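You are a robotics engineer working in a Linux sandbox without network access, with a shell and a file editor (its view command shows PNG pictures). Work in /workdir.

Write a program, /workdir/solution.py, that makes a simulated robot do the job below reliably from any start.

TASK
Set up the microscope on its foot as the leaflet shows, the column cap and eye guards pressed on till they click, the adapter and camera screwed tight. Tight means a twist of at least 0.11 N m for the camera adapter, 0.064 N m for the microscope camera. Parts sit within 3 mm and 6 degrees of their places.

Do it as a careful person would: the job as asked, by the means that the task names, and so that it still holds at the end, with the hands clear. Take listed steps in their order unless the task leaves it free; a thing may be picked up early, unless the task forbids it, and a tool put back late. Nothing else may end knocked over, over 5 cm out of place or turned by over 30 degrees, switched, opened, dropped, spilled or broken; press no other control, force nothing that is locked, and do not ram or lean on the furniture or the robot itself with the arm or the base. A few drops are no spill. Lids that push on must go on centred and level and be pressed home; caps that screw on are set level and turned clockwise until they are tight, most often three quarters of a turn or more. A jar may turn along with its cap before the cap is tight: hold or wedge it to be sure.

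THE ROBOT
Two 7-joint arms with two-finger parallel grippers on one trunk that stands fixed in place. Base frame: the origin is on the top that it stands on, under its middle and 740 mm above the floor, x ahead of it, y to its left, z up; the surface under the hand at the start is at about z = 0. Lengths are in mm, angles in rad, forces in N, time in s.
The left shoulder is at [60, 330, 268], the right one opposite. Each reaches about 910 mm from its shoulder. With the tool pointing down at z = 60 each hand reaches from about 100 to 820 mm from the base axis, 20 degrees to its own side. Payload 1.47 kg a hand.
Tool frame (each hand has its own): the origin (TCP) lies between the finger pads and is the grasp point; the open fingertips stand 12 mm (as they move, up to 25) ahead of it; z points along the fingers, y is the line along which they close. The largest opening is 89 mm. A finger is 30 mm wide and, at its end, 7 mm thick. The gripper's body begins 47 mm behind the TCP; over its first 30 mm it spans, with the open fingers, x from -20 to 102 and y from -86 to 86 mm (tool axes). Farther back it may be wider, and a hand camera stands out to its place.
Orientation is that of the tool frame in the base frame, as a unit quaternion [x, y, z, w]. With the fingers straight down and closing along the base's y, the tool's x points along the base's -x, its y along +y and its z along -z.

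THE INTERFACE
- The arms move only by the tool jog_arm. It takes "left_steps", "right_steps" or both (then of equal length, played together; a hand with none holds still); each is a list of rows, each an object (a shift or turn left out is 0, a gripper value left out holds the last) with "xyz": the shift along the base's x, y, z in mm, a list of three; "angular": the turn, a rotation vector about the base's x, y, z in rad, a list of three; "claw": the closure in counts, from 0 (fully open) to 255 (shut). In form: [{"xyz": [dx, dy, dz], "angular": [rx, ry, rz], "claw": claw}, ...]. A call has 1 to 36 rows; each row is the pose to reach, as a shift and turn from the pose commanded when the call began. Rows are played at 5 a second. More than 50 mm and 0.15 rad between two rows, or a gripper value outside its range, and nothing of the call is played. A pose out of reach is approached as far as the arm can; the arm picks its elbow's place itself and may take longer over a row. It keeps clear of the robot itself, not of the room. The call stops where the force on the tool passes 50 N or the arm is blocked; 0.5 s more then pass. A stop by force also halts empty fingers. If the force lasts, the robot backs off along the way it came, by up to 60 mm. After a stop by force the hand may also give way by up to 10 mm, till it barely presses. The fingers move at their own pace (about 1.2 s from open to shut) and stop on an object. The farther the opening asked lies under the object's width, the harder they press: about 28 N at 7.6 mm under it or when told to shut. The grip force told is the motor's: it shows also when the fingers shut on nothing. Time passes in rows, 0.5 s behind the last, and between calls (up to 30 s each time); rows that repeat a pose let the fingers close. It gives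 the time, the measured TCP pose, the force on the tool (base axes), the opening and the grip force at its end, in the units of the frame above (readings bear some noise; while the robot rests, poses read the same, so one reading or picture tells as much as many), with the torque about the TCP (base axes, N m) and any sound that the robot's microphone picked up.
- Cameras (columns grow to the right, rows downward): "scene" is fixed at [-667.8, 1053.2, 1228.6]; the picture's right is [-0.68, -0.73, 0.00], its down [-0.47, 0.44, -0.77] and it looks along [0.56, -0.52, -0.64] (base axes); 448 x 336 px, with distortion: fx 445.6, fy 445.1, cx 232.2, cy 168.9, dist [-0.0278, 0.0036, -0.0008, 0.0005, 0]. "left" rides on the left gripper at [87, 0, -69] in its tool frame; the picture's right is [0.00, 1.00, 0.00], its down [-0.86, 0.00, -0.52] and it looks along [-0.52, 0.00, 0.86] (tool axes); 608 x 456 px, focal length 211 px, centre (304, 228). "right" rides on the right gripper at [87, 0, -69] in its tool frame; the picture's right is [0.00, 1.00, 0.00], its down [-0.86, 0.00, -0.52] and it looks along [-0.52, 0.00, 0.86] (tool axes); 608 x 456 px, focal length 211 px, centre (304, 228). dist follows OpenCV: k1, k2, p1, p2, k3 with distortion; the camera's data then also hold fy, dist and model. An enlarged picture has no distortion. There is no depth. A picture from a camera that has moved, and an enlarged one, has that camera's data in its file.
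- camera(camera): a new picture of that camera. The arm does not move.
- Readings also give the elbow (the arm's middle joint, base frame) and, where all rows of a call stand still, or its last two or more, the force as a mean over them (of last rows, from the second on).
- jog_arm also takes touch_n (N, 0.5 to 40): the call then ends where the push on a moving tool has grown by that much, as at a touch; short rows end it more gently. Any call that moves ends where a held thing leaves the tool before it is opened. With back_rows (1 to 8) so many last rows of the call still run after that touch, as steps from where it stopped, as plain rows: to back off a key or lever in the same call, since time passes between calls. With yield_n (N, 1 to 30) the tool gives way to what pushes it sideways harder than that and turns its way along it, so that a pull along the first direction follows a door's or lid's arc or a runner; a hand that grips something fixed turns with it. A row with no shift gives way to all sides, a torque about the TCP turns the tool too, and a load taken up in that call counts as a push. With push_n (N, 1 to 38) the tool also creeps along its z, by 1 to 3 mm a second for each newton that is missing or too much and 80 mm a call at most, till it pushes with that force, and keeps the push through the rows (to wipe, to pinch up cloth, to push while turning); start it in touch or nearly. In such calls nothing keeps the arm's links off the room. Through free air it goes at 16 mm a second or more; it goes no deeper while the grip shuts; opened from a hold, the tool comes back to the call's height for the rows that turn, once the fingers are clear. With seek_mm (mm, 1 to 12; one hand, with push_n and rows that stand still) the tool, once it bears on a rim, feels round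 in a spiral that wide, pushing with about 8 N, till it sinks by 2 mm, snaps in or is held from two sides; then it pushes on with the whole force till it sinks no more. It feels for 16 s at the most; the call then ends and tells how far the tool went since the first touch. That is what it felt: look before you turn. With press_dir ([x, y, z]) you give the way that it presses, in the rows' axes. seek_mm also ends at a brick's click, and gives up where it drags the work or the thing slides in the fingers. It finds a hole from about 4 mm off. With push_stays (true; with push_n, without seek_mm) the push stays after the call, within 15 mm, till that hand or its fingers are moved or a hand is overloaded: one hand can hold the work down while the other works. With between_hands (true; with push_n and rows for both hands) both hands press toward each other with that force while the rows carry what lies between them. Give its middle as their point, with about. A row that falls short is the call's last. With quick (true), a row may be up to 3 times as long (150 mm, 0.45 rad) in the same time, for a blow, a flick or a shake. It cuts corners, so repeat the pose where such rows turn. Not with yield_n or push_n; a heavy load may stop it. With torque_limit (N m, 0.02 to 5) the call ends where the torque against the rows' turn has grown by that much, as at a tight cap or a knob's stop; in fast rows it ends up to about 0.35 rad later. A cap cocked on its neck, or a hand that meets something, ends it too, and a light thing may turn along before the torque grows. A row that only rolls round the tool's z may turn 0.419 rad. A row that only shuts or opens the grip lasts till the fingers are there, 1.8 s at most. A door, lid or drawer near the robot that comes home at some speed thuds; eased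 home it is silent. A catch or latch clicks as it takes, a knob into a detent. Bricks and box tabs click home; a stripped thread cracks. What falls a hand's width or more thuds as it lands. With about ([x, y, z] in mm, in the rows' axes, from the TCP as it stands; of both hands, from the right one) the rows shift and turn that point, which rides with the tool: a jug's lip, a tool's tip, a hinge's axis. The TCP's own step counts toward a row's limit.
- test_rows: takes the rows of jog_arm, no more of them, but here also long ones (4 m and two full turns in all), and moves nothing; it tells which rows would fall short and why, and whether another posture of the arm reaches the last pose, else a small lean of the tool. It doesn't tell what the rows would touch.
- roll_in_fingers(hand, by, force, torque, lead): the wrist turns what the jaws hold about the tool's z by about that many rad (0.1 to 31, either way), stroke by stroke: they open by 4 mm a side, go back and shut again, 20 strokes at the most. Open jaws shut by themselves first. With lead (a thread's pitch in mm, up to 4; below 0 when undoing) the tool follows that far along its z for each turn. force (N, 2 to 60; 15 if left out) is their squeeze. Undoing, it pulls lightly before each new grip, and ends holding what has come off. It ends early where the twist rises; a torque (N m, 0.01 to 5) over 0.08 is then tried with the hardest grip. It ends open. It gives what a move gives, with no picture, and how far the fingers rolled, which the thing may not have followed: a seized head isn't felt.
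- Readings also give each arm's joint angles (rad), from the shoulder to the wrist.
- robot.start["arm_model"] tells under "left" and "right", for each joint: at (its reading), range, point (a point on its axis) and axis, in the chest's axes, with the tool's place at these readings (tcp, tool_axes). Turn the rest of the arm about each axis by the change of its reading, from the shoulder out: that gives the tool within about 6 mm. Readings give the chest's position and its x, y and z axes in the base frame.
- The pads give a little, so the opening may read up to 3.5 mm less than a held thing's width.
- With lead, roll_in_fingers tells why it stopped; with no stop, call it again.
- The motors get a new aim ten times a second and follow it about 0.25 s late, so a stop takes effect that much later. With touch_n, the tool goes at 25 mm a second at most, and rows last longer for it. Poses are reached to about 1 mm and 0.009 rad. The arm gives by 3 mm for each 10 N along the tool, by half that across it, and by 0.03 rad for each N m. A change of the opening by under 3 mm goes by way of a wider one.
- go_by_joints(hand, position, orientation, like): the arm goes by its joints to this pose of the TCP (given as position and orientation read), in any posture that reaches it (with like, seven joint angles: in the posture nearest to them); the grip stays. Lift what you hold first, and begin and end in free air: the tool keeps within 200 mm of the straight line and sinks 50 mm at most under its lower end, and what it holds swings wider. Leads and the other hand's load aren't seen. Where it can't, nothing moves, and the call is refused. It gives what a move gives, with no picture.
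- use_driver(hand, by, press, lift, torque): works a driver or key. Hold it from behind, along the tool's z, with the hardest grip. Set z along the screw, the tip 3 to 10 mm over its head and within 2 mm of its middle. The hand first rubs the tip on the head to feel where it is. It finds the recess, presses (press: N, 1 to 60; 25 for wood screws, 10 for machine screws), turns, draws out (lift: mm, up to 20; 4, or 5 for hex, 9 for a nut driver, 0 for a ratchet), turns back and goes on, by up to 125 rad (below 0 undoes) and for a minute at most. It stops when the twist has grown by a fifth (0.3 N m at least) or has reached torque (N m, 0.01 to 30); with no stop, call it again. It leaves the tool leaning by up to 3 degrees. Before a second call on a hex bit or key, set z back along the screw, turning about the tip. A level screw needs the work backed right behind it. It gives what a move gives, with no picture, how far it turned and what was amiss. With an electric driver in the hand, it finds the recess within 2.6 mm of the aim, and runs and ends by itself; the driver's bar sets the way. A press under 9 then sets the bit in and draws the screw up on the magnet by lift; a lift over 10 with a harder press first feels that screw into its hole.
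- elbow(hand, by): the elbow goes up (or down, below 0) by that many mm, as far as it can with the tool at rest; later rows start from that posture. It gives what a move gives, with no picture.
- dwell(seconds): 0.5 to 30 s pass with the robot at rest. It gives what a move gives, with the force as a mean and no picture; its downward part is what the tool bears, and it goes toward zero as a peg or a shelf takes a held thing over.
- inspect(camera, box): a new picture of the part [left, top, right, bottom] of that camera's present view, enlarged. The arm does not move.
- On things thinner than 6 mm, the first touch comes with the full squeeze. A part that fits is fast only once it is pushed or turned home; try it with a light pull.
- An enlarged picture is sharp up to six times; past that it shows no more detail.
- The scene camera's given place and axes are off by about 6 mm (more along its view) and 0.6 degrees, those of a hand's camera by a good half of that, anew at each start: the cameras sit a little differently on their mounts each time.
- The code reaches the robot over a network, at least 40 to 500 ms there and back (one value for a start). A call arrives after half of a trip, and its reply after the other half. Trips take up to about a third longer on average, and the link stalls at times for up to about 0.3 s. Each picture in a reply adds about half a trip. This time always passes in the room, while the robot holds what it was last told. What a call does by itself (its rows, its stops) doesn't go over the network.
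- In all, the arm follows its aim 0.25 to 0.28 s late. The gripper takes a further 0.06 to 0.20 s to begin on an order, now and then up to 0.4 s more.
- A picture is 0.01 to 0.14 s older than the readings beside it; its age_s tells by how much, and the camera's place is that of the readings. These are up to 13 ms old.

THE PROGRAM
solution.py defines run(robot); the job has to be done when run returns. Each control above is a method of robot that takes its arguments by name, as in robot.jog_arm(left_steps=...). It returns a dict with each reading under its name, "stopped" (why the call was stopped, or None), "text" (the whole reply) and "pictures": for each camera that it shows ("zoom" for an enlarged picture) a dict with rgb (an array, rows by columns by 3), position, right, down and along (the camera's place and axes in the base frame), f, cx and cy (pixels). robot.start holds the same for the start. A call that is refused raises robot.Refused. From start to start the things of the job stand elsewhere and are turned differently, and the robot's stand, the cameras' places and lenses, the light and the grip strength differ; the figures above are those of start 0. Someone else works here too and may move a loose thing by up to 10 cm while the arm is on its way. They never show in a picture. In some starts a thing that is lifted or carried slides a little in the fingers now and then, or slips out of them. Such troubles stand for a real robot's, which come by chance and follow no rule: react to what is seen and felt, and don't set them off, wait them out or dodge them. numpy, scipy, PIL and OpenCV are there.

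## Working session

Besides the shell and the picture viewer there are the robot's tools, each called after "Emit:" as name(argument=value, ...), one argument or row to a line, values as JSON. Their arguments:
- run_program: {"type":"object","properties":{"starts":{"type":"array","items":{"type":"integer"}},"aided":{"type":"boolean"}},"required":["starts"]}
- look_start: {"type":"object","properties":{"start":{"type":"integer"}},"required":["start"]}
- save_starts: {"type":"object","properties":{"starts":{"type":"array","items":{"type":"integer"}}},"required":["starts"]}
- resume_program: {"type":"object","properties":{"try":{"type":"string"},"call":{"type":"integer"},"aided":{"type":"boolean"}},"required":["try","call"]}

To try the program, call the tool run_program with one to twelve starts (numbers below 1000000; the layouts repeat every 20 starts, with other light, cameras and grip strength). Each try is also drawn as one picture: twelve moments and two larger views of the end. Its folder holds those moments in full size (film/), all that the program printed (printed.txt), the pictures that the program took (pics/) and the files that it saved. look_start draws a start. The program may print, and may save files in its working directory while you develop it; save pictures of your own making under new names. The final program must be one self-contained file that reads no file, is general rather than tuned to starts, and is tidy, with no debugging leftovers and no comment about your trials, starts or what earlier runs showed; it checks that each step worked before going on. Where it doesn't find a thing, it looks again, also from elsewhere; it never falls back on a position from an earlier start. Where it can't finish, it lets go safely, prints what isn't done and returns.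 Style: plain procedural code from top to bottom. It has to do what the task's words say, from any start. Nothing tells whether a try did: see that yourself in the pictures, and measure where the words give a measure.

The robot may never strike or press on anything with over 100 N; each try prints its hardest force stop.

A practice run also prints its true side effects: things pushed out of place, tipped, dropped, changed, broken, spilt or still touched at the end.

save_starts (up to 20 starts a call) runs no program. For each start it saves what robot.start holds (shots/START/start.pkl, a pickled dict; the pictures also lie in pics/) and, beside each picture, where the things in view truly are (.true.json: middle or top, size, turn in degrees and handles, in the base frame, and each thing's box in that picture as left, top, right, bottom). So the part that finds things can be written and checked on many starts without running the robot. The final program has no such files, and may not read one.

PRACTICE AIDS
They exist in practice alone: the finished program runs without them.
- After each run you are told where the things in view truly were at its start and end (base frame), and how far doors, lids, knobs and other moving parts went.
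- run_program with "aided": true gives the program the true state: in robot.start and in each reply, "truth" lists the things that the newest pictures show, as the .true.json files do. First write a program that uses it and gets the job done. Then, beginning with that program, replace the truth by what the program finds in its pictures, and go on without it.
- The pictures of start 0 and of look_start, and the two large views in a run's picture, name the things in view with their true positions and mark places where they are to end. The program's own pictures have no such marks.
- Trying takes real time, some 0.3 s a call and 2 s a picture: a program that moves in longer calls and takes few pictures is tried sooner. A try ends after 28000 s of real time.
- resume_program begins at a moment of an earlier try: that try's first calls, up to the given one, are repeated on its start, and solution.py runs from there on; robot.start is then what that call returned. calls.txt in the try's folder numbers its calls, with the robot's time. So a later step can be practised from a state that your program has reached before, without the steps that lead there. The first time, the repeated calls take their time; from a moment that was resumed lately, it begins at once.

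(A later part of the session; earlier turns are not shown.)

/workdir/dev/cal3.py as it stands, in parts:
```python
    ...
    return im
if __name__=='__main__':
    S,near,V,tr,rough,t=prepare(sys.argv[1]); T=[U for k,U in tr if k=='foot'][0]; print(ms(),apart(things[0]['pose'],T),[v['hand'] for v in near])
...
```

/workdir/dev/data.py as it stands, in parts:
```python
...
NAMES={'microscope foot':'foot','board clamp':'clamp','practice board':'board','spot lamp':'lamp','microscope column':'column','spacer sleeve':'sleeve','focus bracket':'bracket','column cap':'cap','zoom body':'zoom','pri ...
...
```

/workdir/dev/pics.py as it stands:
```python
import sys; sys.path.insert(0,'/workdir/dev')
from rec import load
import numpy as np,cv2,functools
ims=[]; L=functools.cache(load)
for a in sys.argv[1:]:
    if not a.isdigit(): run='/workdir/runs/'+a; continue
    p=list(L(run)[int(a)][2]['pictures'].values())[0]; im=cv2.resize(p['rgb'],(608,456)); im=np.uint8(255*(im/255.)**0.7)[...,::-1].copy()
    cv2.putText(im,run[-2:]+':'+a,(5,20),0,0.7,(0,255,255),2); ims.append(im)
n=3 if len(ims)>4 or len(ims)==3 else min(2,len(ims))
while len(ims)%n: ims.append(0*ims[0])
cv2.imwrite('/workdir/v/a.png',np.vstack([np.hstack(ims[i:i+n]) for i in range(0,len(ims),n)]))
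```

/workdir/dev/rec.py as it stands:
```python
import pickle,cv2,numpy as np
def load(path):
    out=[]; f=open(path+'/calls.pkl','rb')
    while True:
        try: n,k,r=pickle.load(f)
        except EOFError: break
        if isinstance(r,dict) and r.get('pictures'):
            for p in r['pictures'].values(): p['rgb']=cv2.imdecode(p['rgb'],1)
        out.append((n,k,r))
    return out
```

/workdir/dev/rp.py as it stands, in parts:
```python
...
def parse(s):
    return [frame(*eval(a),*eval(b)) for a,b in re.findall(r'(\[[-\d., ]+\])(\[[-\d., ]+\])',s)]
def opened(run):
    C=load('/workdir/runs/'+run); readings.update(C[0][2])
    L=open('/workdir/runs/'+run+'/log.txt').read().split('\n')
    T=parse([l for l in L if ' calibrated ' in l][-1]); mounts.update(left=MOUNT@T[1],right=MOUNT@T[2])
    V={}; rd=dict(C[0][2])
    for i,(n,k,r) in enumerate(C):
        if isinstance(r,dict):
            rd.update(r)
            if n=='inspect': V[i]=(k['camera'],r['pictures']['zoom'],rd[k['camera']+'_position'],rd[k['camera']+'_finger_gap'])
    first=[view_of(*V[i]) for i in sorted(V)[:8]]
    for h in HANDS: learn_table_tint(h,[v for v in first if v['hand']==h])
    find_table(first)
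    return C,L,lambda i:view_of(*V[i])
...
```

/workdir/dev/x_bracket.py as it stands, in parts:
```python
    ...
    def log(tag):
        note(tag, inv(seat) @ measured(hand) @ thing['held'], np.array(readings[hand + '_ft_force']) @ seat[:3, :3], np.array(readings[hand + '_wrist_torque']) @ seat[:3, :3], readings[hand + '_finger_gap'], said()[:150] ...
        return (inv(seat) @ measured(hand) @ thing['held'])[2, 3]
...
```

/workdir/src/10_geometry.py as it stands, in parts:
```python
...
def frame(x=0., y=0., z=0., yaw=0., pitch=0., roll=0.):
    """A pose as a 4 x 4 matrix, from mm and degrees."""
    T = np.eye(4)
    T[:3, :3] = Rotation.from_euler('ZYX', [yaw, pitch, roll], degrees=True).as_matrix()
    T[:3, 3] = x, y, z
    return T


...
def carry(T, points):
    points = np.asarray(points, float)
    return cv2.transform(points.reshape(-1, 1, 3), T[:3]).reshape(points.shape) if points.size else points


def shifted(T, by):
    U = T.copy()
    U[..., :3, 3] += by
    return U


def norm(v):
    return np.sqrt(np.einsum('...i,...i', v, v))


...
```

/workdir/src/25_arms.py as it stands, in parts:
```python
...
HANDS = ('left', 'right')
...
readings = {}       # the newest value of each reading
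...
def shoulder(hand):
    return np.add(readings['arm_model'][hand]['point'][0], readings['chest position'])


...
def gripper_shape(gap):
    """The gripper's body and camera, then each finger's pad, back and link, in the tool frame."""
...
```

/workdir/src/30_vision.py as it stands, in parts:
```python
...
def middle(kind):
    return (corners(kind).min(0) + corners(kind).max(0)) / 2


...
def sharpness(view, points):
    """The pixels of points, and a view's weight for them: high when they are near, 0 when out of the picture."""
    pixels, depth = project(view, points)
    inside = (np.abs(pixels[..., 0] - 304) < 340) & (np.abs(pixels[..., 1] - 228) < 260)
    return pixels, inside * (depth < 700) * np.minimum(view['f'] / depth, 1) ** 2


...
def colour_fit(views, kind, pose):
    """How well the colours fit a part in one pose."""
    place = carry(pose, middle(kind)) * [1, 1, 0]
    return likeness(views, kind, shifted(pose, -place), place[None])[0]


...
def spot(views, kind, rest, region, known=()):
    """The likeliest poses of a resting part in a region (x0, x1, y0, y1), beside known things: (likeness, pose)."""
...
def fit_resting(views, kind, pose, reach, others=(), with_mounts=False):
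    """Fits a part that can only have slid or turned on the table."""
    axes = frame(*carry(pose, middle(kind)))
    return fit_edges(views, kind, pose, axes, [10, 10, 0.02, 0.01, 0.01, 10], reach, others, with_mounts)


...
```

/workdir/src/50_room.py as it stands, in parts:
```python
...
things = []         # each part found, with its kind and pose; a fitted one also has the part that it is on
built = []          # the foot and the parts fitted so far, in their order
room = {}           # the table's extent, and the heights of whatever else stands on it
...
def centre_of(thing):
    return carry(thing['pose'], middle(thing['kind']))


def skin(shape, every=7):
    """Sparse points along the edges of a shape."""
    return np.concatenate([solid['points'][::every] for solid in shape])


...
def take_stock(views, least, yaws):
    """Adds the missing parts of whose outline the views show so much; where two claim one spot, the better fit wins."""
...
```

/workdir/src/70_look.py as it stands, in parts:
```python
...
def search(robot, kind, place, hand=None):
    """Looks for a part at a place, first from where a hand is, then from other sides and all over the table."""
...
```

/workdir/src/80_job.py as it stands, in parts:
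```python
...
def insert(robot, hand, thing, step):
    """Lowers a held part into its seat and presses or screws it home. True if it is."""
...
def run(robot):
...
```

```bash
cd /workdir/dev && grep -n "PLAN column\|UNREACH" ../runs/026_start106/log.txt | tail -46 | head -24 | sed 's/left hand would fall short://; s/right hand would fall short://' | cut -c1-270; grep -i "column\|cap" ../runs/026_start106/printed.txt | head; python - <<'E'
import pickle,numpy as np
L=pickle.load(open('layouts.pkl','rb')); print(type(L), len(L)); 
k=list(L)[0] if isinstance(L,dict) else 0
print(str(L[k])[:700])
E
```

```text
381:360 t802 PLAN column 16.48 left [0.0, -0.0, 170.6][-0.0, 0.0, 180.0] None False
384:364 t810 UNREACHABLE left [46.0, 217.2, 170.6][-136.7, 0.0, -180.0]  row 19, 20, 21 (row 19: the arm would meet the robot's body; short by 19.0 mm and 0.0 rad; no clear posture reaches the last pose from here; it does with the tool turned by [0.192, 0.175, 0.0] rad 
385:364 t810 PLAN column 17.45 left [-0.0, -1.7, 172.3][-90.0, 15.0, 180.0] None False
388:368 t818 UNREACHABLE left [47.2, 216.0, 172.4][-46.7, 15.0, -180.0]  row 15, 16, 17 (row 15: the arm would meet the robot's body; short by 4.0 mm and 0.0 rad; another posture of the arm reaches the last pose)
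389:368 t818 PLAN column 18 None None None False
391:370 t825 UNREACHABLE left [28.7, 207.2, 215.0][30.0, 0.0, 180.0]  row 17 (row 17: joint 1, 2 at its end (1 is at the shoulder); short by 7.0 mm and 0.0 rad; no clear posture reaches the last pose from here; it does with the tool turned by [0.227, 0.14, 0.0] rad abou
399:382 t847 UNREACHABLE left [65.2, 204.7, 300.0][120.0, 0.0, 180.0]  row 19, 20, 21, 22, 23, 24, 25, 26, 27, 28, 29 (row 19: joint 1, 7 at its end (1 is at the shoulder); short by 2.0 mm and 0.087 rad; another posture of the arm reaches the last pose)
402:388 t863 UNREACHABLE left [65.2, 204.7, 300.0][120.0, 0.0, 180.0]  row 22, 23, 24, 25, 26, 27 (row 22: joint 1, 7 at its end (1 is at the shoulder); short by 16.0 mm and 0.209 rad; another posture of the arm reaches the last pose)
423:396 t882 UNREACHABLE left [56.0, 199.9, 390.0][120.0, 0.0, 180.0]  row 21, 22, 23, 24, 25, 26 (row 21: joint 1, 7 at its end (1 is at the shoulder); short by 5.0 mm and 0.087 rad; another posture of the arm reaches the last pose)
426:400 t888 UNREACHABLE left [56.0, 199.9, 390.0][120.0, 0.0, 180.0]  row 22, 23, 24, 25, 26, 27 (row 22: joint 1, 7 at its end (1 is at the shoulder); short by 3.0 mm and 0.035 rad; another posture of the arm reaches the last pose)
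432:410 t904 UNREACHABLE left [16.3, 164.5, 215.0][-120.0, 0.0, -180.0]  row 28, 29 (row 28: joint 1, 2 at its end (1 is at the shoulder); short by 5.0 mm and 0.0 rad; another posture of the arm reaches the last pose)
435:416 t916 UNREACHABLE left [16.3, 164.5, 215.0][-120.0, 0.0, -180.0]  row 22 (row 22: joint 1, 2 at its end (1 is at the shoulder); short by 4.0 mm and 0.0 rad; another posture of the arm reaches the last pose)
447:423 t930 PLAN column 1.52 left [0.0, -0.0, 170.6][-0.0, 0.0, 180.0] None False
450:427 t938 UNREACHABLE left [46.8, 216.8, 170.5][-138.1, 0.0, 180.0]  row 14, 15, 16 (row 14: the arm would meet the robot's body; short by 4.0 mm and 0.0 rad; no clear posture reaches the last pose from here; it does with the tool turned by [0.192, 0.175, 0.0] rad ab
453:434 t957 UNREACHABLE left [46.8, 216.8, 170.5][-138.1, 0.0, 180.0]  row 19, 20, 21 (row 19: the arm would meet the robot's body; short by 21.0 mm and 0.0 rad; no clear posture reaches the last pose from here; it does with the tool turned by [0.192, 0.175, 0.0] rad a
454:434 t957 PLAN column 2.64 left [-0.0, -1.7, 172.3][-90.0, 15.0, 180.0] None False
457:438 t960 UNREACHABLE left [47.9, 215.5, 172.3][-48.1, 15.0, -180.0]  row 15, 16, 17 (row 15: the arm would meet the robot's body; short by 21.0 mm and 0.0 rad; another posture of the arm reaches the last pose)
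458:438 t960 PLAN column 3.59 left [-0.0, -0.0, 170.0][-90.0, 0.0, 180.0] None False
461:442 t965 UNREACHABLE left [46.8, 216.8, 170.0][131.9, -0.0, 180.0] ld fall short: row 22, 23, 24, 25, 26, 27, 28 (row 22: joint 1, 7 at its end (1 is at the shoulder); short by 17.0 mm and 0.227 rad; no clear posture reaches the last pose from here; it does with the
462:442 t965 PLAN column 4.41 left [0.0, -0.0, 170.6][-0.0, 0.0, 180.0] None False
465:446 t970 UNREACHABLE left [46.8, 216.8, 170.5][41.9, -0.0, -180.0]  row 15, 16, 17 (row 15: the arm would meet the robot's body; short by 22.0 mm and 0.0 rad; no clear posture reaches the last pose from here; it does with the tool turned by [0.192, 0.175, 0.0] rad a
466:446 t970 PLAN column 6.24 left [4.5, -0.0, 174.3][180.0, 30.0, 180.0] None False
469:450 t977 UNREACHABLE left [50.1, 219.8, 174.2][-138.1, 30.0, 180.0]  row 20, 21, 22 (row 20: the arm would meet the robot's body; short by 23.0 mm and 0.0 rad; another posture of the arm reaches the last pose)
470:450 t977 PLAN column 7.24 left [0.0, 4.7, 173.8][90.0, -30.0, 180.0] None False
Not done: column, sleeve, bracket, cap, zoom, head, eyepiece, eyepiece, guard, guard, adapter, camera
<class 'dict'> 20
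[{'name': 'microscope foot', 'centre': [370.0, 150.0, 39.0], 'size': [164.0, 220.0, 78.0], 'yaw': -90.0, 'tilt': 0, 'foot_top_z': [0.0, 78.0], 'box': [128, 111, 240, 235]}, {'name': 'board clamp', 'centre': [391.0, 311.0, 8.0], 'size': [80.0, 54.0, 15.0], 'yaw': -48.0, 'tilt': 0, 'foot_top_z': [0.0, 15.0], 'box': [250, 160, 296, 205]}, {'name': 'practice board', 'centre': [272.0, 405.0, 14.0], 'size': [52.0, 30.0, 3.0], 'yaw': -90.0, 'tilt': 0, 'foot_top_z': [12.0, 15.0], 'box': [306, 109, 337, 128]}, {'name': 'spot lamp', 'centre': [237.0, 310.0, 34.0], 'size': [40.0, 32.0, 69.0], 'yaw': 9.0, 'tilt': 0, 'foot_top_z': [0.0, 69.0], 'box': [252, 79, 275, 110]}, {'name': 'spot lamp', 'centre': 
```

```bash
cd /workdir/dev && python - <<'E'
from rp import *
C=load('/workdir/runs/027_start106'); readings.update(C[0][2])
for h in HANDS: print(h, readings['arm_model'][h]['range'], readings['arm_model'][h]['at'])
L=pickle.load(open('layouts.pkl','rb'))
for k in sorted(L):
    out=[]
    for t in L[k]:
        if t['name'] in NAMES:
            c=np.array(t['centre'][:2]); d=[norm(c-p) for p in ([60,330],[60,-330],[-10,0])]
            if min(d)<190: out.append('%s %s %s%d'%(NAMES[t['name']],c.astype(int).tolist(),'LRP'[np.argmin(d)],min(d)))
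    print(k,out)
E
cat t_reach.py; cat t_survey.py
```

```text
left [[-3.05433, 3.05433], [-2.02458, 2.05949], [-3.05433, 3.05433], [-0.05236, 3.15905], [-3.05433, 3.05433], [-1.65806, 3.10669], [-3.05433, 3.05433]] [0.68766, -0.28536, -0.25569, 2.09422, -0.07348, 1.3247, -2.68135]
right [[-3.05433, 3.05433], [-2.02458, 2.05949], [-3.05433, 3.05433], [-0.05236, 3.15905], [-3.05433, 3.05433], [-1.65806, 3.10669], [-3.05433, 3.05433]] [1.08228, -0.49271, -0.43127, 2.21028, -0.20246, 1.38893, -2.40768]
0 ['lamp [237, 310] L178', 'zoom [153, 190] L168', 'guard [134, -257] R103']
1 ['clamp [196, 210] L181', 'lamp [140, 450] L144']
2 ['sleeve [116, 194] L147', 'eyepiece [90, -444] R117', 'guard [226, -306] R167']
3 ['clamp [169, 370] L116', 'zoom [178, -21] P189', 'adapter [170, -220] R155']
4 ['lamp [134, 187] L161', 'eyepiece [142, -452] R146', 'guard [214, -361] R157', 'adapter [174, -267] R130']
5 ['clamp [214, -303] R156', 'guard [156, -416] R128']
6 ['column [46, 217] L113', 'eyepiece [226, -342] R166', 'cap [117, 211] L131', 'guard [127, -178] R166']
7 ['zoom [177, -5] P187', 'guard [169, -394] R126']
8 ['clamp [122, -176] R166', 'guard [213, -256] R169', 'adapter [142, -263] R105']
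9 ['clamp [182, 330] L122', 'zoom [168, -204] R165', 'guard [133, -25] P145', 'guard [179, -283] R127']
10 []
11 ['clamp [138, -110] P184', 'zoom [223, -418] R185']
12 ['clamp [162, 41] P176', 'adapter [201, -397] R156']
13 ['column [65, 211] L119', 'sleeve [113, 491] L169', 'guard [82, -121] P152']
14 ['sleeve [198, 256] L156', 'eyepiece [172, -478] R185', 'guard [225, -273] R174']
15 ['zoom [181, -359] R124']
16 ['clamp [129, 97] P169', 'board [172, -45] P187', 'eyepiece [-50, -481] R186', 'guard [152, -443] R145', 'guard [95, -462] R136']
17 ['guard [131, -214] R136']
18 ['sleeve [202, 288] L148', 'adapter [174, -272] R127']
19 ['column [182, 197] L180', 'bracket [208, 438] L183']

def run(robot):
    import re
    readings.update(robot.start)
    for hand in HANDS:
        aims[hand] = measured(hand)
    def P(hand,bearing,r,z,yaw=None):
        x,y,_=carry(frame(*shoulder(hand),yaw=bearing),[r,0,0]); return hanging(x,y,z,bearing+180 if yaw is None else yaw)
    for hand in HANDS:
        play(robot,hand,line(aims[hand],shifted(aims[hand],[0,0,380-aims[hand][2,3]])))
    for hand in HANDS[::-1]:
      other=HANDS[1-HANDS.index(hand)]; s=SIDE[other]
      for pb in (58,100,135):
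        play(robot,other,arc(other,aims[other],P(other,s*pb,310,470)))
        play(robot,hand,arc(hand,aims[hand],hanging(400,0,380,-s*150)),50)
        out=[]
        for b in (-85,-65,-45,-25,0,20):
            goal=P(other,s*b,260,150,s*b+180)
            if abs(posture(hand,goal)[0][6])>2.7: goal=goal@frame(yaw=180); out.append('f')
            path=arc(hand,aims[hand],goal); path=path[len(path)//3::len(path)//3][:2]+[goal]
            rs=list(range(250,60,-10)); poses=path+[shifted(goal,P(other,s*b,r,150)[:3,3]-goal[:3,3]) for r in rs]
            t=robot.test_rows(**{hand+'_steps':rows_for(hand,poses)})['text']
            m=re.search(r'row (\d+): ([^;]*)',t); k=int(m.group(1))-1-len(path) if m else None
            out.append('%d:%s %s'%(b,(rs[k] if k>=0 else 'path') if m else 'ok',m.group(2)[-22:] if m else ''))
        note(hand,pb,np.array(readings[other+'_elbow']),out)
      play(robot,hand,arc(hand,aims[hand],parking(hand)))
    for h in HANDS: robot.camera(camera=h)
    robot.camera(camera='scene')

def run(robot):
    readings.update(robot.start)
    for h in HANDS: aims[h] = measured(h)
    def go(h, T):
        up = aims[h].copy(); up[2, 3] = max(up[2, 3], 320)
        ok = play(robot, h, line(aims[h], up) + arc(h, up, T) + [T])
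        note(h, ok, T, readings['stopped'], measured(h), np.array(readings[h + '_joint angles']), posture(h, T), strain(h, T))
    for h in HANDS:
        s = SIDE[h]; go(h, hanging(300, s * 593, 320, -s * 90))
    for h in HANDS:
        s = SIDE[h]
        robot.camera(camera=h)
        for x, y, yaw in ((300, 243, -90), (500, 137, 90), (500, 487, 90)):
            go(h, hanging(x, s * y, 320, s * yaw))
            robot.camera(camera=h)
        if h == 'left': go(h, around(h, SIDE[h] * 65, 340, 340))
```

```bash
cd /workdir/dev && cat > r3.py <<'E'
from rp import *
import pickle
C=load('/workdir/runs/027_start106'); readings.update(C[0][2])
d=pickle.load(open('../runs/027_start106/reach.pkl','rb'))
from collections import defaultdict
for gap in (50,89):
  R=defaultdict(list)
  for hand,z,tilt,az,roll,n,poses,text in d:
    m=re.search(r'\(row (\d+): (.*?); short by ([\d.]+)',text)
    if not m: continue
    k=int(m.group(1))-1; why=m.group(2)[:28]
    if k<n or 'meet' not in why: continue
    T=shifted(poses[k],[float(m.group(3)),0,0])
    pts=carry(T,skin(gripper_shape(gap),3)); r=norm(pts[:,:2]-shoulder(hand)[:2])
    for zz in range(0,360,20):
        s=(pts[:,2]>=zz)&(pts[:,2]<zz+20)
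        if s.any(): R[zz].append(r[s].min())
  print(gap,{z:np.round(np.percentile(R[z],[0,3,10,25])).astype(int).tolist() for z in sorted(R)})
E
python r3.py; python pics.py 026_start106 8 11; python - <<'E'
import sys; sys.path.insert(0,'/workdir/dev')
from rec import load
C=load('/workdir/runs/026_start106')
print([i for i,c in enumerate(C[:40]) if c[0]=='inspect'])
E
```

```text
50 {0: [56, 58, 76, 81], 20: [55, 63, 77, 86], 40: [81, 87, 89, 94], 60: [63, 67, 86, 91], 80: [59, 62, 82, 92], 100: [61, 69, 83, 89], 120: [70, 76, 83, 92], 140: [71, 72, 75, 85], 160: [65, 69, 71, 84], 180: [65, 71, 78, 82], 200: [71, 72, 75, 89], 220: [69, 73, 78, 88], 240: [61, 65, 72, 86], 260: [60, 67, 72, 82], 280: [67, 69, 74, 82], 300: [47, 58, 70, 90], 320: [37, 68, 74, 91], 340: [19, 44, 78, 92]}
89 {0: [74, 76, 76, 81], 20: [72, 73, 74, 81], 40: [78, 78, 80, 87], 60: [74, 76, 82, 85], 80: [77, 78, 80, 83], 100: [69, 76, 78, 84], 120: [66, 70, 73, 84], 140: [62, 66, 69, 76], 160: [63, 66, 70, 75], 180: [65, 69, 70, 76], 200: [60, 62, 66, 88], 220: [50, 55, 68, 96], 240: [60, 65, 70, 76], 260: [64, 67, 69, 74], 280: [57, 62, 68, 75], 300: [41, 49, 56, 83], 320: [17, 39, 61, 90], 340: [17, 30, 70, 92]}
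[3, 6, 8, 11, 13, 17, 20, 22, 27, 32, 37]
```

View /workdir/v/a.png

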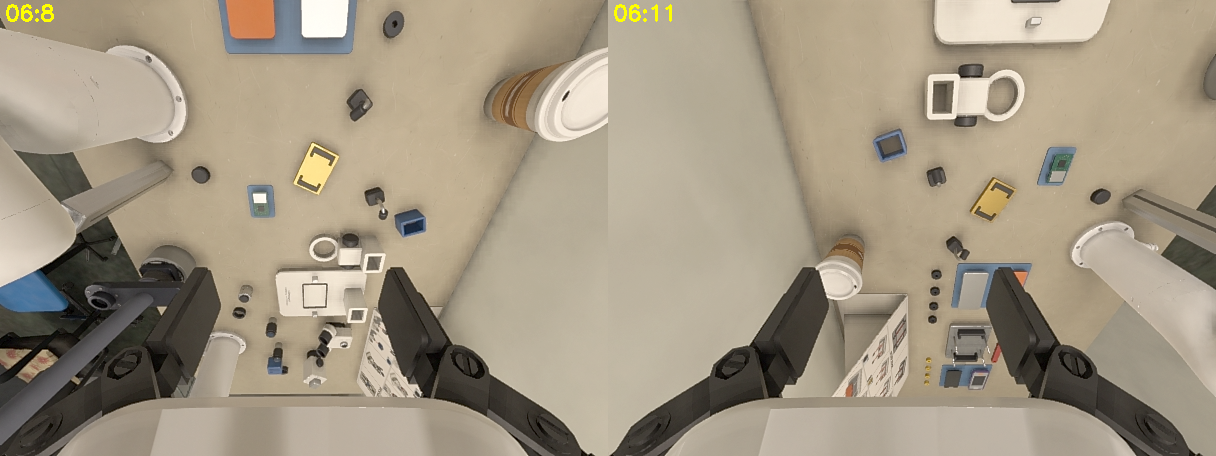

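```bash
cd /workdir/dev && cat > sv.py <<'E'
from rp import *
import os,multiprocessing as mp
Lay=pickle.load(open('layouts.pkl','rb'))
def one(run):
    try:
        C,L,view=opened(run)
        idx=[i for i,c in enumerate(C) if c[0]=='inspect'][:8]
        views=[view(i) for i in idx]
        foot={'kind':'foot','pose':parse([l for l in L if ' calibrated ' in l][-1])[0],'on':None}
        things[:]=[foot]; built[:]=[foot]
        truth=[(NAMES[t['name']],np.array(t['centre'][:2])) for t in Lay[int(run.split('start')[1])%20] if t['name'] in NAMES]
        out=[]
        for least,yaws in ((0.58,[0]),(0.42,[0,-20,20,-40,40])):
            n=len(things); take_stock(views,least,yaws)
            for t in things[n:]:
                ok=any(k==t['kind'] and norm(c-centre_of(t)[:2])<20 for k,c in truth)
                if not ok or least<0.5:
                    out.append('%s%s %s %s c%.2f e%.2f'%('weak ' if least<0.5 else 'STRONG ','ok' if ok else 'FALSE',t['kind'],centre_of(t)[:2].astype(int).tolist(),colour_fit(views,t['kind'],t['pose']),fit_resting(views,t['kind'],t['pose'],1)[1]))
        for k,c in truth:
            if not any(t['kind']==k and norm(c-centre_of(t)[:2])<20 for t in things): out.append('MISS %s %s'%(k,c.astype(int).tolist()))
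        return run,out
    except Exception as e: return run,[repr(e)]
if __name__=='__main__':
    runs=[r for r in sorted(os.listdir('../runs')) if r[:3] in sys.argv[1:] and os.path.exists('../runs/%s/log.txt'%r)]
    with mp.Pool(2) as p:
        for r,o in p.imap(one,runs): print(r,o,flush=True)
E
time OMP_NUM_THREADS=1 python sv.py 023 024 025 026
```

```text
023_start64 ['STRONG FALSE camera [532, -177] c0.87 e0.74']
023_start65 ['STRONG FALSE camera [274, -722] c0.85 e0.67']
023_start66 ['STRONG FALSE camera [210, -430] c0.82 e0.83']
023_start67 ['weak FALSE eyepiece [66, -210] c0.71 e0.58', 'weak ok board [270, 204] c0.65 e0.54']
024_start68 ['STRONG FALSE camera [166, -415] c0.85 e0.82', 'STRONG FALSE cap [212, -258] c0.86 e0.70', 'MISS cap [254, 142]', 'MISS guard [213, -256]']
024_start69 ['STRONG FALSE camera [433, -389] c0.82 e0.73']
024_start70 ['STRONG FALSE adapter [141, -228] c0.76 e0.68', 'STRONG FALSE guard [239, -261] c0.72 e0.61', 'weak ok board [271, 304] c0.67 e0.56']
024_start71 ['STRONG FALSE camera [468, -334] c0.85 e0.82']
025_start72 ['STRONG FALSE camera [447, -446] c0.85 e0.85']
025_start73 ['STRONG FALSE lamp [246, 263] c0.83 e0.76', 'STRONG FALSE board [221, 354] c0.78 e0.62', 'weak ok guard [81, -120] c0.82 e0.58']
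025_start74 ['STRONG FALSE camera [295, -356] c0.84 e0.86']
025_start75 ['STRONG FALSE camera [503, -560] c0.82 e0.82', 'weak ok column [633, 13] c0.65 e0.55']
025_start76 ['STRONG FALSE camera [213, -730] c0.86 e0.76']
025_start77 ['STRONG FALSE cap [121, 217] c0.81 e0.73', 'weak ok guard [130, -214] c0.80 e0.58']
025_start78 ['STRONG FALSE camera [304, -392] c0.82 e0.82']
025_start79 ['STRONG FALSE zoom [98, -188] c0.77 e0.77']
025_start80 ['STRONG FALSE camera [110, -26] c0.80 e0.76']
Still running in the background as job /tmp/bash_jobs.1000/62d8e4188011 (pid 31273).
```

```bash
tail -n +18 /tmp/bash_jobs.1000/62d8e4188011/stdout; cd /workdir/dev; python pics.py 026_start108 6 8 11 13 17 20; grep -n "STEP 8 " -A70 ../runs/026_start108/log.txt | grep -v "travel\|confirm\|recognise\|elbow" | cut -c1-200 | head -20
```

```text
025_start81 ['STRONG FALSE camera [240, -261] c0.77 e0.73', 'MISS lamp [564, 246]']
025_start82 ['STRONG FALSE board [221, 54] c0.73 e0.63', 'weak ok sleeve [115, 192] c0.68 e0.54']
025_start83 ['STRONG FALSE camera [489, -230] c0.82 e0.87']
026_start100 ['STRONG FALSE camera [110, -25] c0.80 e0.85']
026_start101 ['STRONG FALSE camera [241, -262] c0.82 e0.83']
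026_start102 ['weak FALSE board [221, 55] c0.75 e0.57', 'weak ok sleeve [114, 193] c0.68 e0.56']
026_start103 ['STRONG FALSE camera [489, -230] c0.84 e0.84']
026_start104 ['STRONG FALSE camera [532, -177] c0.83 e0.86']
026_start105 ['STRONG FALSE camera [273, -723] c0.87 e0.80']
026_start106 ['STRONG FALSE camera [210, -429] c0.86 e0.83', 'weak ok board [221, 155] c0.71 e0.58', 'weak FALSE column [259, 734] c0.70 e0.43', 'MISS column [46, 217]']
026_start107 ['STRONG FALSE eyepiece [67, -210] c0.77 e0.61']
026_start108 ['STRONG FALSE camera [167, -415] c0.85 e0.84', 'MISS cap [254, 142]']
026_start109 ['STRONG FALSE camera [432, -388] c0.81 e0.76', 'weak ok column [566, 28] c0.68 e0.60']
026_start110 ['STRONG FALSE adapter [140, -228] c0.80 e0.73', 'STRONG FALSE guard [239, -261] c0.76 e0.65']
026_start111 ['STRONG FALSE camera [468, -335] c0.84 e0.80']
118:203 t425 STEP 8 cap 03:34:11 cpu 107 rss 281
119-203 t425 PLAN cap 2.01 left [-0.0, -0.0, 25.9][-90.0, 0.0, 180.0] (cap [570.0, -30.0, 0.0][-60.0, 0.0, 0.0]) False
121-210 t455 seen cap [473.9, 429.2, -0.0][23.4, -0.0, 0.0] 0.28 (0.56 5.62)
```

View /workdir/v/a.png

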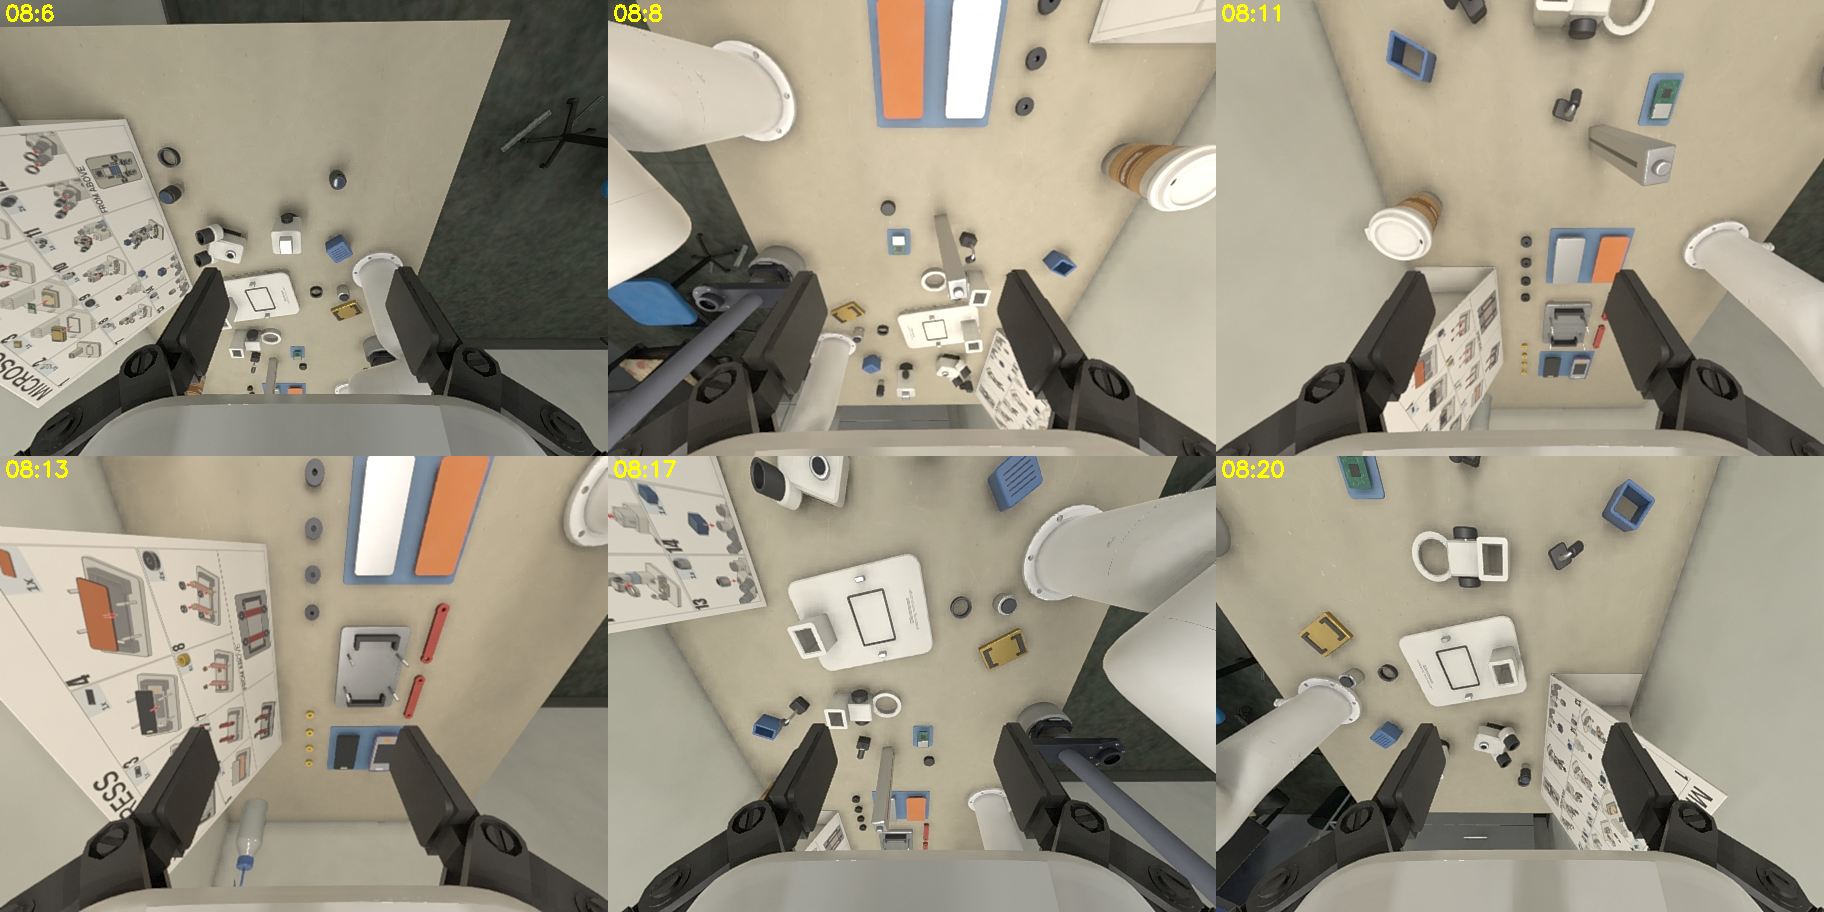

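```bash
cd /workdir/dev && cat > sv2.py <<'E'
from rp import *
for run,kind,pose in (('026_start108','cap',frame(254,142)),('026_start106','column',frame(46,217,0,42)),('025_start81','lamp',frame(564,246))):
    C,L,view=opened(run)
    idx=[i for i,c in enumerate(C) if c[0]=='inspect'][:8]
    views=[view(i) for i in idx]
    print(run,room['table'],colour_fit(views,kind,pose),[(i,round(colour_fit([v],kind,pose),2),round(float(sharpness(v,carry(pose,middle(kind))[None])[1][0]),2),round(fit_resting([v],kind,pose,4)[1],2)) for i,v in zip(idx,views)], fit_resting(views,kind,pose,4)[1])
    print([(round(s,2),p[:2,3].astype(int).tolist(),round(fit_resting(views,kind,p,4)[1],2)) for s,p in spot(views,kind,np.eye(4),room['table'])])
    print([l[:1500] for l in L if 'foot [' in l][0][-900:])
E
python sv2.py;  grep -n "STEP 8 " -A400 ../runs/026_start108/log.txt | grep  "seen\|gripped\|MISSED\|PLAN\|STEP" | cut -c1-200 | head -14
```

```text
026_start108 [ -45  740 -800  995] 0.6120072634901353 [(4, np.float64(0.63), 0.11, np.float64(0.74)), (6, np.float64(0.25), 0.0, np.float64(0.77)), (8, np.float64(0.8), 0.26, np.float64(0.92)), (11, np.float64(0.32), 0.33, np.float64(0.3)), (13, np.float64(0.25), 0.0, np.float64(0.0)), (17, np.float64(0.76), 0.14, np.float64(0.81)), (20, np.float64(0.25), 0.0, np.float64(0.0)), (22, np.float64(0.25), 0.0, np.float64(0.0))] 0.7161317639305059
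[(np.float64(0.84), [214, -256], np.float64(0.66)), (np.float64(0.83), [548, -49], np.float64(0.42)), (np.float64(0.82), [418, 66], np.float64(0.56)), (np.float64(0.8), [495, -616], np.float64(0.56)), (np.float64(0.74), [502, -550], np.float64(0.31)), (np.float64(0.74), [477, 483], np.float64(0.35)), (np.float64(0.73), [476, 430], np.float64(0.24)), (np.float64(0.71), [177, -585], np.float64(0.34))]
54 t111 [-50.0, 745.0, -800.0, 995.0] ((foot [380.4, -237.1, 0.0][-78.5, -0.0, -0.0]) (camera [167.2, -415.5, -0.0][36.4, 0.0, -0.0]) (column [360.9, 106.5, 0.0][100.3, 0.0, -0.0]) (clamp [122.9, -176.2, -0.0][30.4, -0.0, 0.0]) (sleeve [633.5, 5.9, 0.0][153.0, 0.0, -0.0]) (lamp [548.2, -50.6, 0.0][32.6, -0.0, -0.0]) (zoom [278.3, -473.3, -0.0][90.7, 0.0, 0.0]) (lamp [420.4, 66.8, 0.0][-106.7, -0.0, 0.0]) (head [425.3, -428.7, 0.0][71.3, 0.0, 0.0]) (guard [213.4, -256.1, -0.0][-0.4, 0.0, 0.0]) (eyepiece [182.6, -580.0, 0.0][6.5, -0.0, 0.0]) (adapter [141.8, -263.3, 0.0][2.4, 0.0, 0.0]) (bracket [450.8, -54.4, 0.0][-91.6, 0.0, -0.0]) (guard [496.4, -616.5, -0.0][5.3, -0.0, -0.0]) (board [272.1, 54.5, 12.0][-90.3, 0.0, -0.0]) (eyepiece [501.1, -553.4, 0.0][-0.9, 0.0, 0.0]) (cap [474.2, 428.7, -0.0][17.8, 0.0, 0.0])) ()
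026_start106 [-100  690 -695  995] 0.6100849747712567 [(3, np.float64(0.25), 0.16, np.float64(0.27)), (6, np.float64(0.25), 0.0, np.float64(0.84)), (8, np.float64(0.56), 0.47, np.float64(0.62)), (11, np.float64(0.72), 0.39, np.float64(0.94)), (13, np.float64(0.25), 0.0, np.float64(0.0)), (17, np.float64(0.25), 0.16, np.float64(0.9)), (20, np.float64(0.25), 0.0, np.float64(0.0)), (22, np.float64(0.25), 0.0, np.float64(0.0))] 0.5948907068397151
[(np.float64(0.79), [258, 734], np.float64(0.33)), (np.float64(0.68), [458, -50], np.float64(0.34)), (np.float64(0.67), [260, 678], np.float64(0.21)), (np.float64(0.62), [54, 217], np.float64(0.5)), (np.float64(0.61), [388, -405], np.float64(0.2)), (np.float64(0.58), [440, 50], np.float64(0.29)), (np.float64(0.56), [625, 392], np.float64(0.19)), (np.float64(0.55), [361, -292], np.float64(0.28))]
55 t120 [-95.0, 690.0, -695.0, 995.0] ((foot [349.0, -97.1, 0.0][-88.8, 0.0, -0.0]) (cap [116.7, 211.4, 0.0][-8.2, -0.0, -0.0]) (camera [210.6, -429.0, -0.0][-0.1, -0.0, 0.0]) (adapter [158.1, -90.9, 0.0][1.3, -0.0, -0.0]) (sleeve [521.1, 115.8, 0.0][17.8, 0.0, -0.0]) (eyepiece [215.9, -216.2, 0.0][-6.3, 0.0, -0.0]) (guard [126.6, -177.5, 0.0][-4.2, 0.0, -0.0]) (clamp [326.9, 221.3, -0.0][64.7, 0.0, -0.0]) (lamp [391.1, 325.0, 0.0][-133.8, 0.0, -0.0]) (zoom [339.5, -397.2, 0.0][58.9, 0.0, 0.0]) (lamp [441.4, 171.0, 0.0][-71.1, 0.0, 0.0]) (eyepiece [225.8, -341.8, 0.0][1.5, -0.0, -0.0]) (bracket [446.0, 48.9, 0.0][-88.8, 0.0, -0.0]) (guard [233.6, -492.9, 0.0][1.3, 0.0, 0.0]) (head [396.6, -257.4, 0.0][-93.5, 0.0, -0.0]) (board [221.3, 155.0, 12.0][-88.8, 0.0, -0.0]) (column [259.9, 734.6, -0.0][120.7, 0.0, -0.0])) ()
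025_start81 [ -50  740 -545  995] 0.4588922169502272 [(3, np.float64(0.25), 0.14, np.float64(0.0)), (7, np.float64(0.25), 0.0, np.float64(0.0)), (9, np.float64(0.41), 0.37, np.float64(0.35)), (12, np.float64(0.51), 0.27, np.float64(0.33)), (14, np.float64(0.25), 0.0, np.float64(0.0)), (18, np.float64(0.25), 0.12, np.float64(0.0)), (21, np.float64(0.25), 0.0, np.float64(0.0)), (23, np.float64(0.25), 0.0, np.float64(0.0))] 0.34504954852931885
[(np.float64(0.8), [131, 448], np.float64(0.7)), (np.float64(0.67), [-62, 192], np.float64(0.27)), (np.float64(0.66), [-62, 165], np.float64(0.32)), (np.float64(0.66), [-61, 253], np.float64(0.23)), (np.float64(0.65), [-62, -255], np.float64(0.26)), (np.float64(0.64), [306, -111], np.float64(0.29)), (np.float64(0.63), [-60, 121], np.float64(0.33)), (np.float64(0.61), [479, 564], np.float64(0.25))]
55 t127 [-55.0, 740.0, -545.0, 995.0] ((foot [367.1, 46.8, -0.0][-97.2, -0.0, -0.0]) (column [476.5, 260.4, 0.0][168.1, 0.0, 0.0]) (sleeve [536.0, 148.3, 0.0][9.2, -0.0, 0.0]) (clamp [195.8, 210.2, 0.0][140.3, 0.0, 0.0]) (cap [457.9, 461.4, 0.0][2.0, -0.0, 0.0]) (camera [240.8, -261.7, -0.0][47.4, 0.0, -0.0]) (zoom [368.1, -379.9, -0.0][73.5, 0.0, -0.0]) (bracket [378.2, 324.2, 0.0][-175.2, 0.0, -0.0]) (eyepiece [176.9, -96.2, 0.0][14.3, -0.0, -0.0]) (lamp [131.7, 448.5, 0.0][11.2, 0.0, 0.0]) (adapter [259.9, -374.1, -0.0][-2.4, 0.0, -0.0]) (guard [436.4, -290.6, -0.0][4.8, 0.0, 0.0]) (guard [303.9, -112.1, 0.0][2.3, 0.0, 0.0]) (head [439.4, -166.5, 0.0][-80.8, 0.0, 0.0]) (eyepiece [340.2, -196.1, 0.0][-9.3, -0.0, -0.0]) (board [271.2, 305.5, 12.0][-90.4, 0.0, -0.0])) (lamp)
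118:203 t425 STEP 8 cap 03:34:11 cpu 107 rss 281
119-203 t425 PLAN cap 2.01 left [-0.0, -0.0, 25.9][-90.0, 0.0, 180.0] (cap [570.0, -30.0, 0.0][-60.0, 0.0, 0.0]) False
121-210 t455 seen cap [473.9, 429.2, -0.0][23.4, -0.0, 0.0] 0.28 (0.56 5.62)
215-256 t550 PLAN cap 2.02 left [-0.0, -0.0, 25.9][-90.0, 0.0, 180.0] (cap [570.0, -30.0, 0.0][-60.0, 0.0, 0.0]) False
217-260 t559 seen cap [475.8, 373.0, 0.0][82.5, 0.0, -0.0] 0.26 (0.82 0.36)
383-352 t757 PLAN cap 0.29 right [-0.0, -0.0, 27.4][15.0, 0.0, 180.0] None False
386-361 t781 seen cap [253.8, 141.5, 0.1][60.0, 0.0, 0.0] 0.9 (0.19 0.17)
387-364 t788 gripped [-0.44, -0.34, 0.83] 30.2 25.9 [0.8, 0.0, -0.1]
399-376 t809 STEP 9 zoom 03:44:06 cpu 257 rss 281
400-376 t809 PLAN zoom 0.32 right [0.0, 0.0, 79.8][90.0, 0.0, 180.0] None False
402-380 t816 seen zoom [278.6, -472.9, -0.1][-89.7, -0.0, 0.0] 0.84 (0.45 0.41)
403-382 t822 gripped [0.69, -0.09, -0.64] 54.3 25.8 [0.4, -0.1, 0.5]
416-393 t840 STEP 10 head 03:44:40 cpu 260 rss 281
417-393 t840 PLAN head 1.9 right [-0.0, 19.0, 35.8][-90.0, 0.0, 180.0] (head [458.7, 134.7, 0.0][15.0, 0.0, 0.0]) False
```

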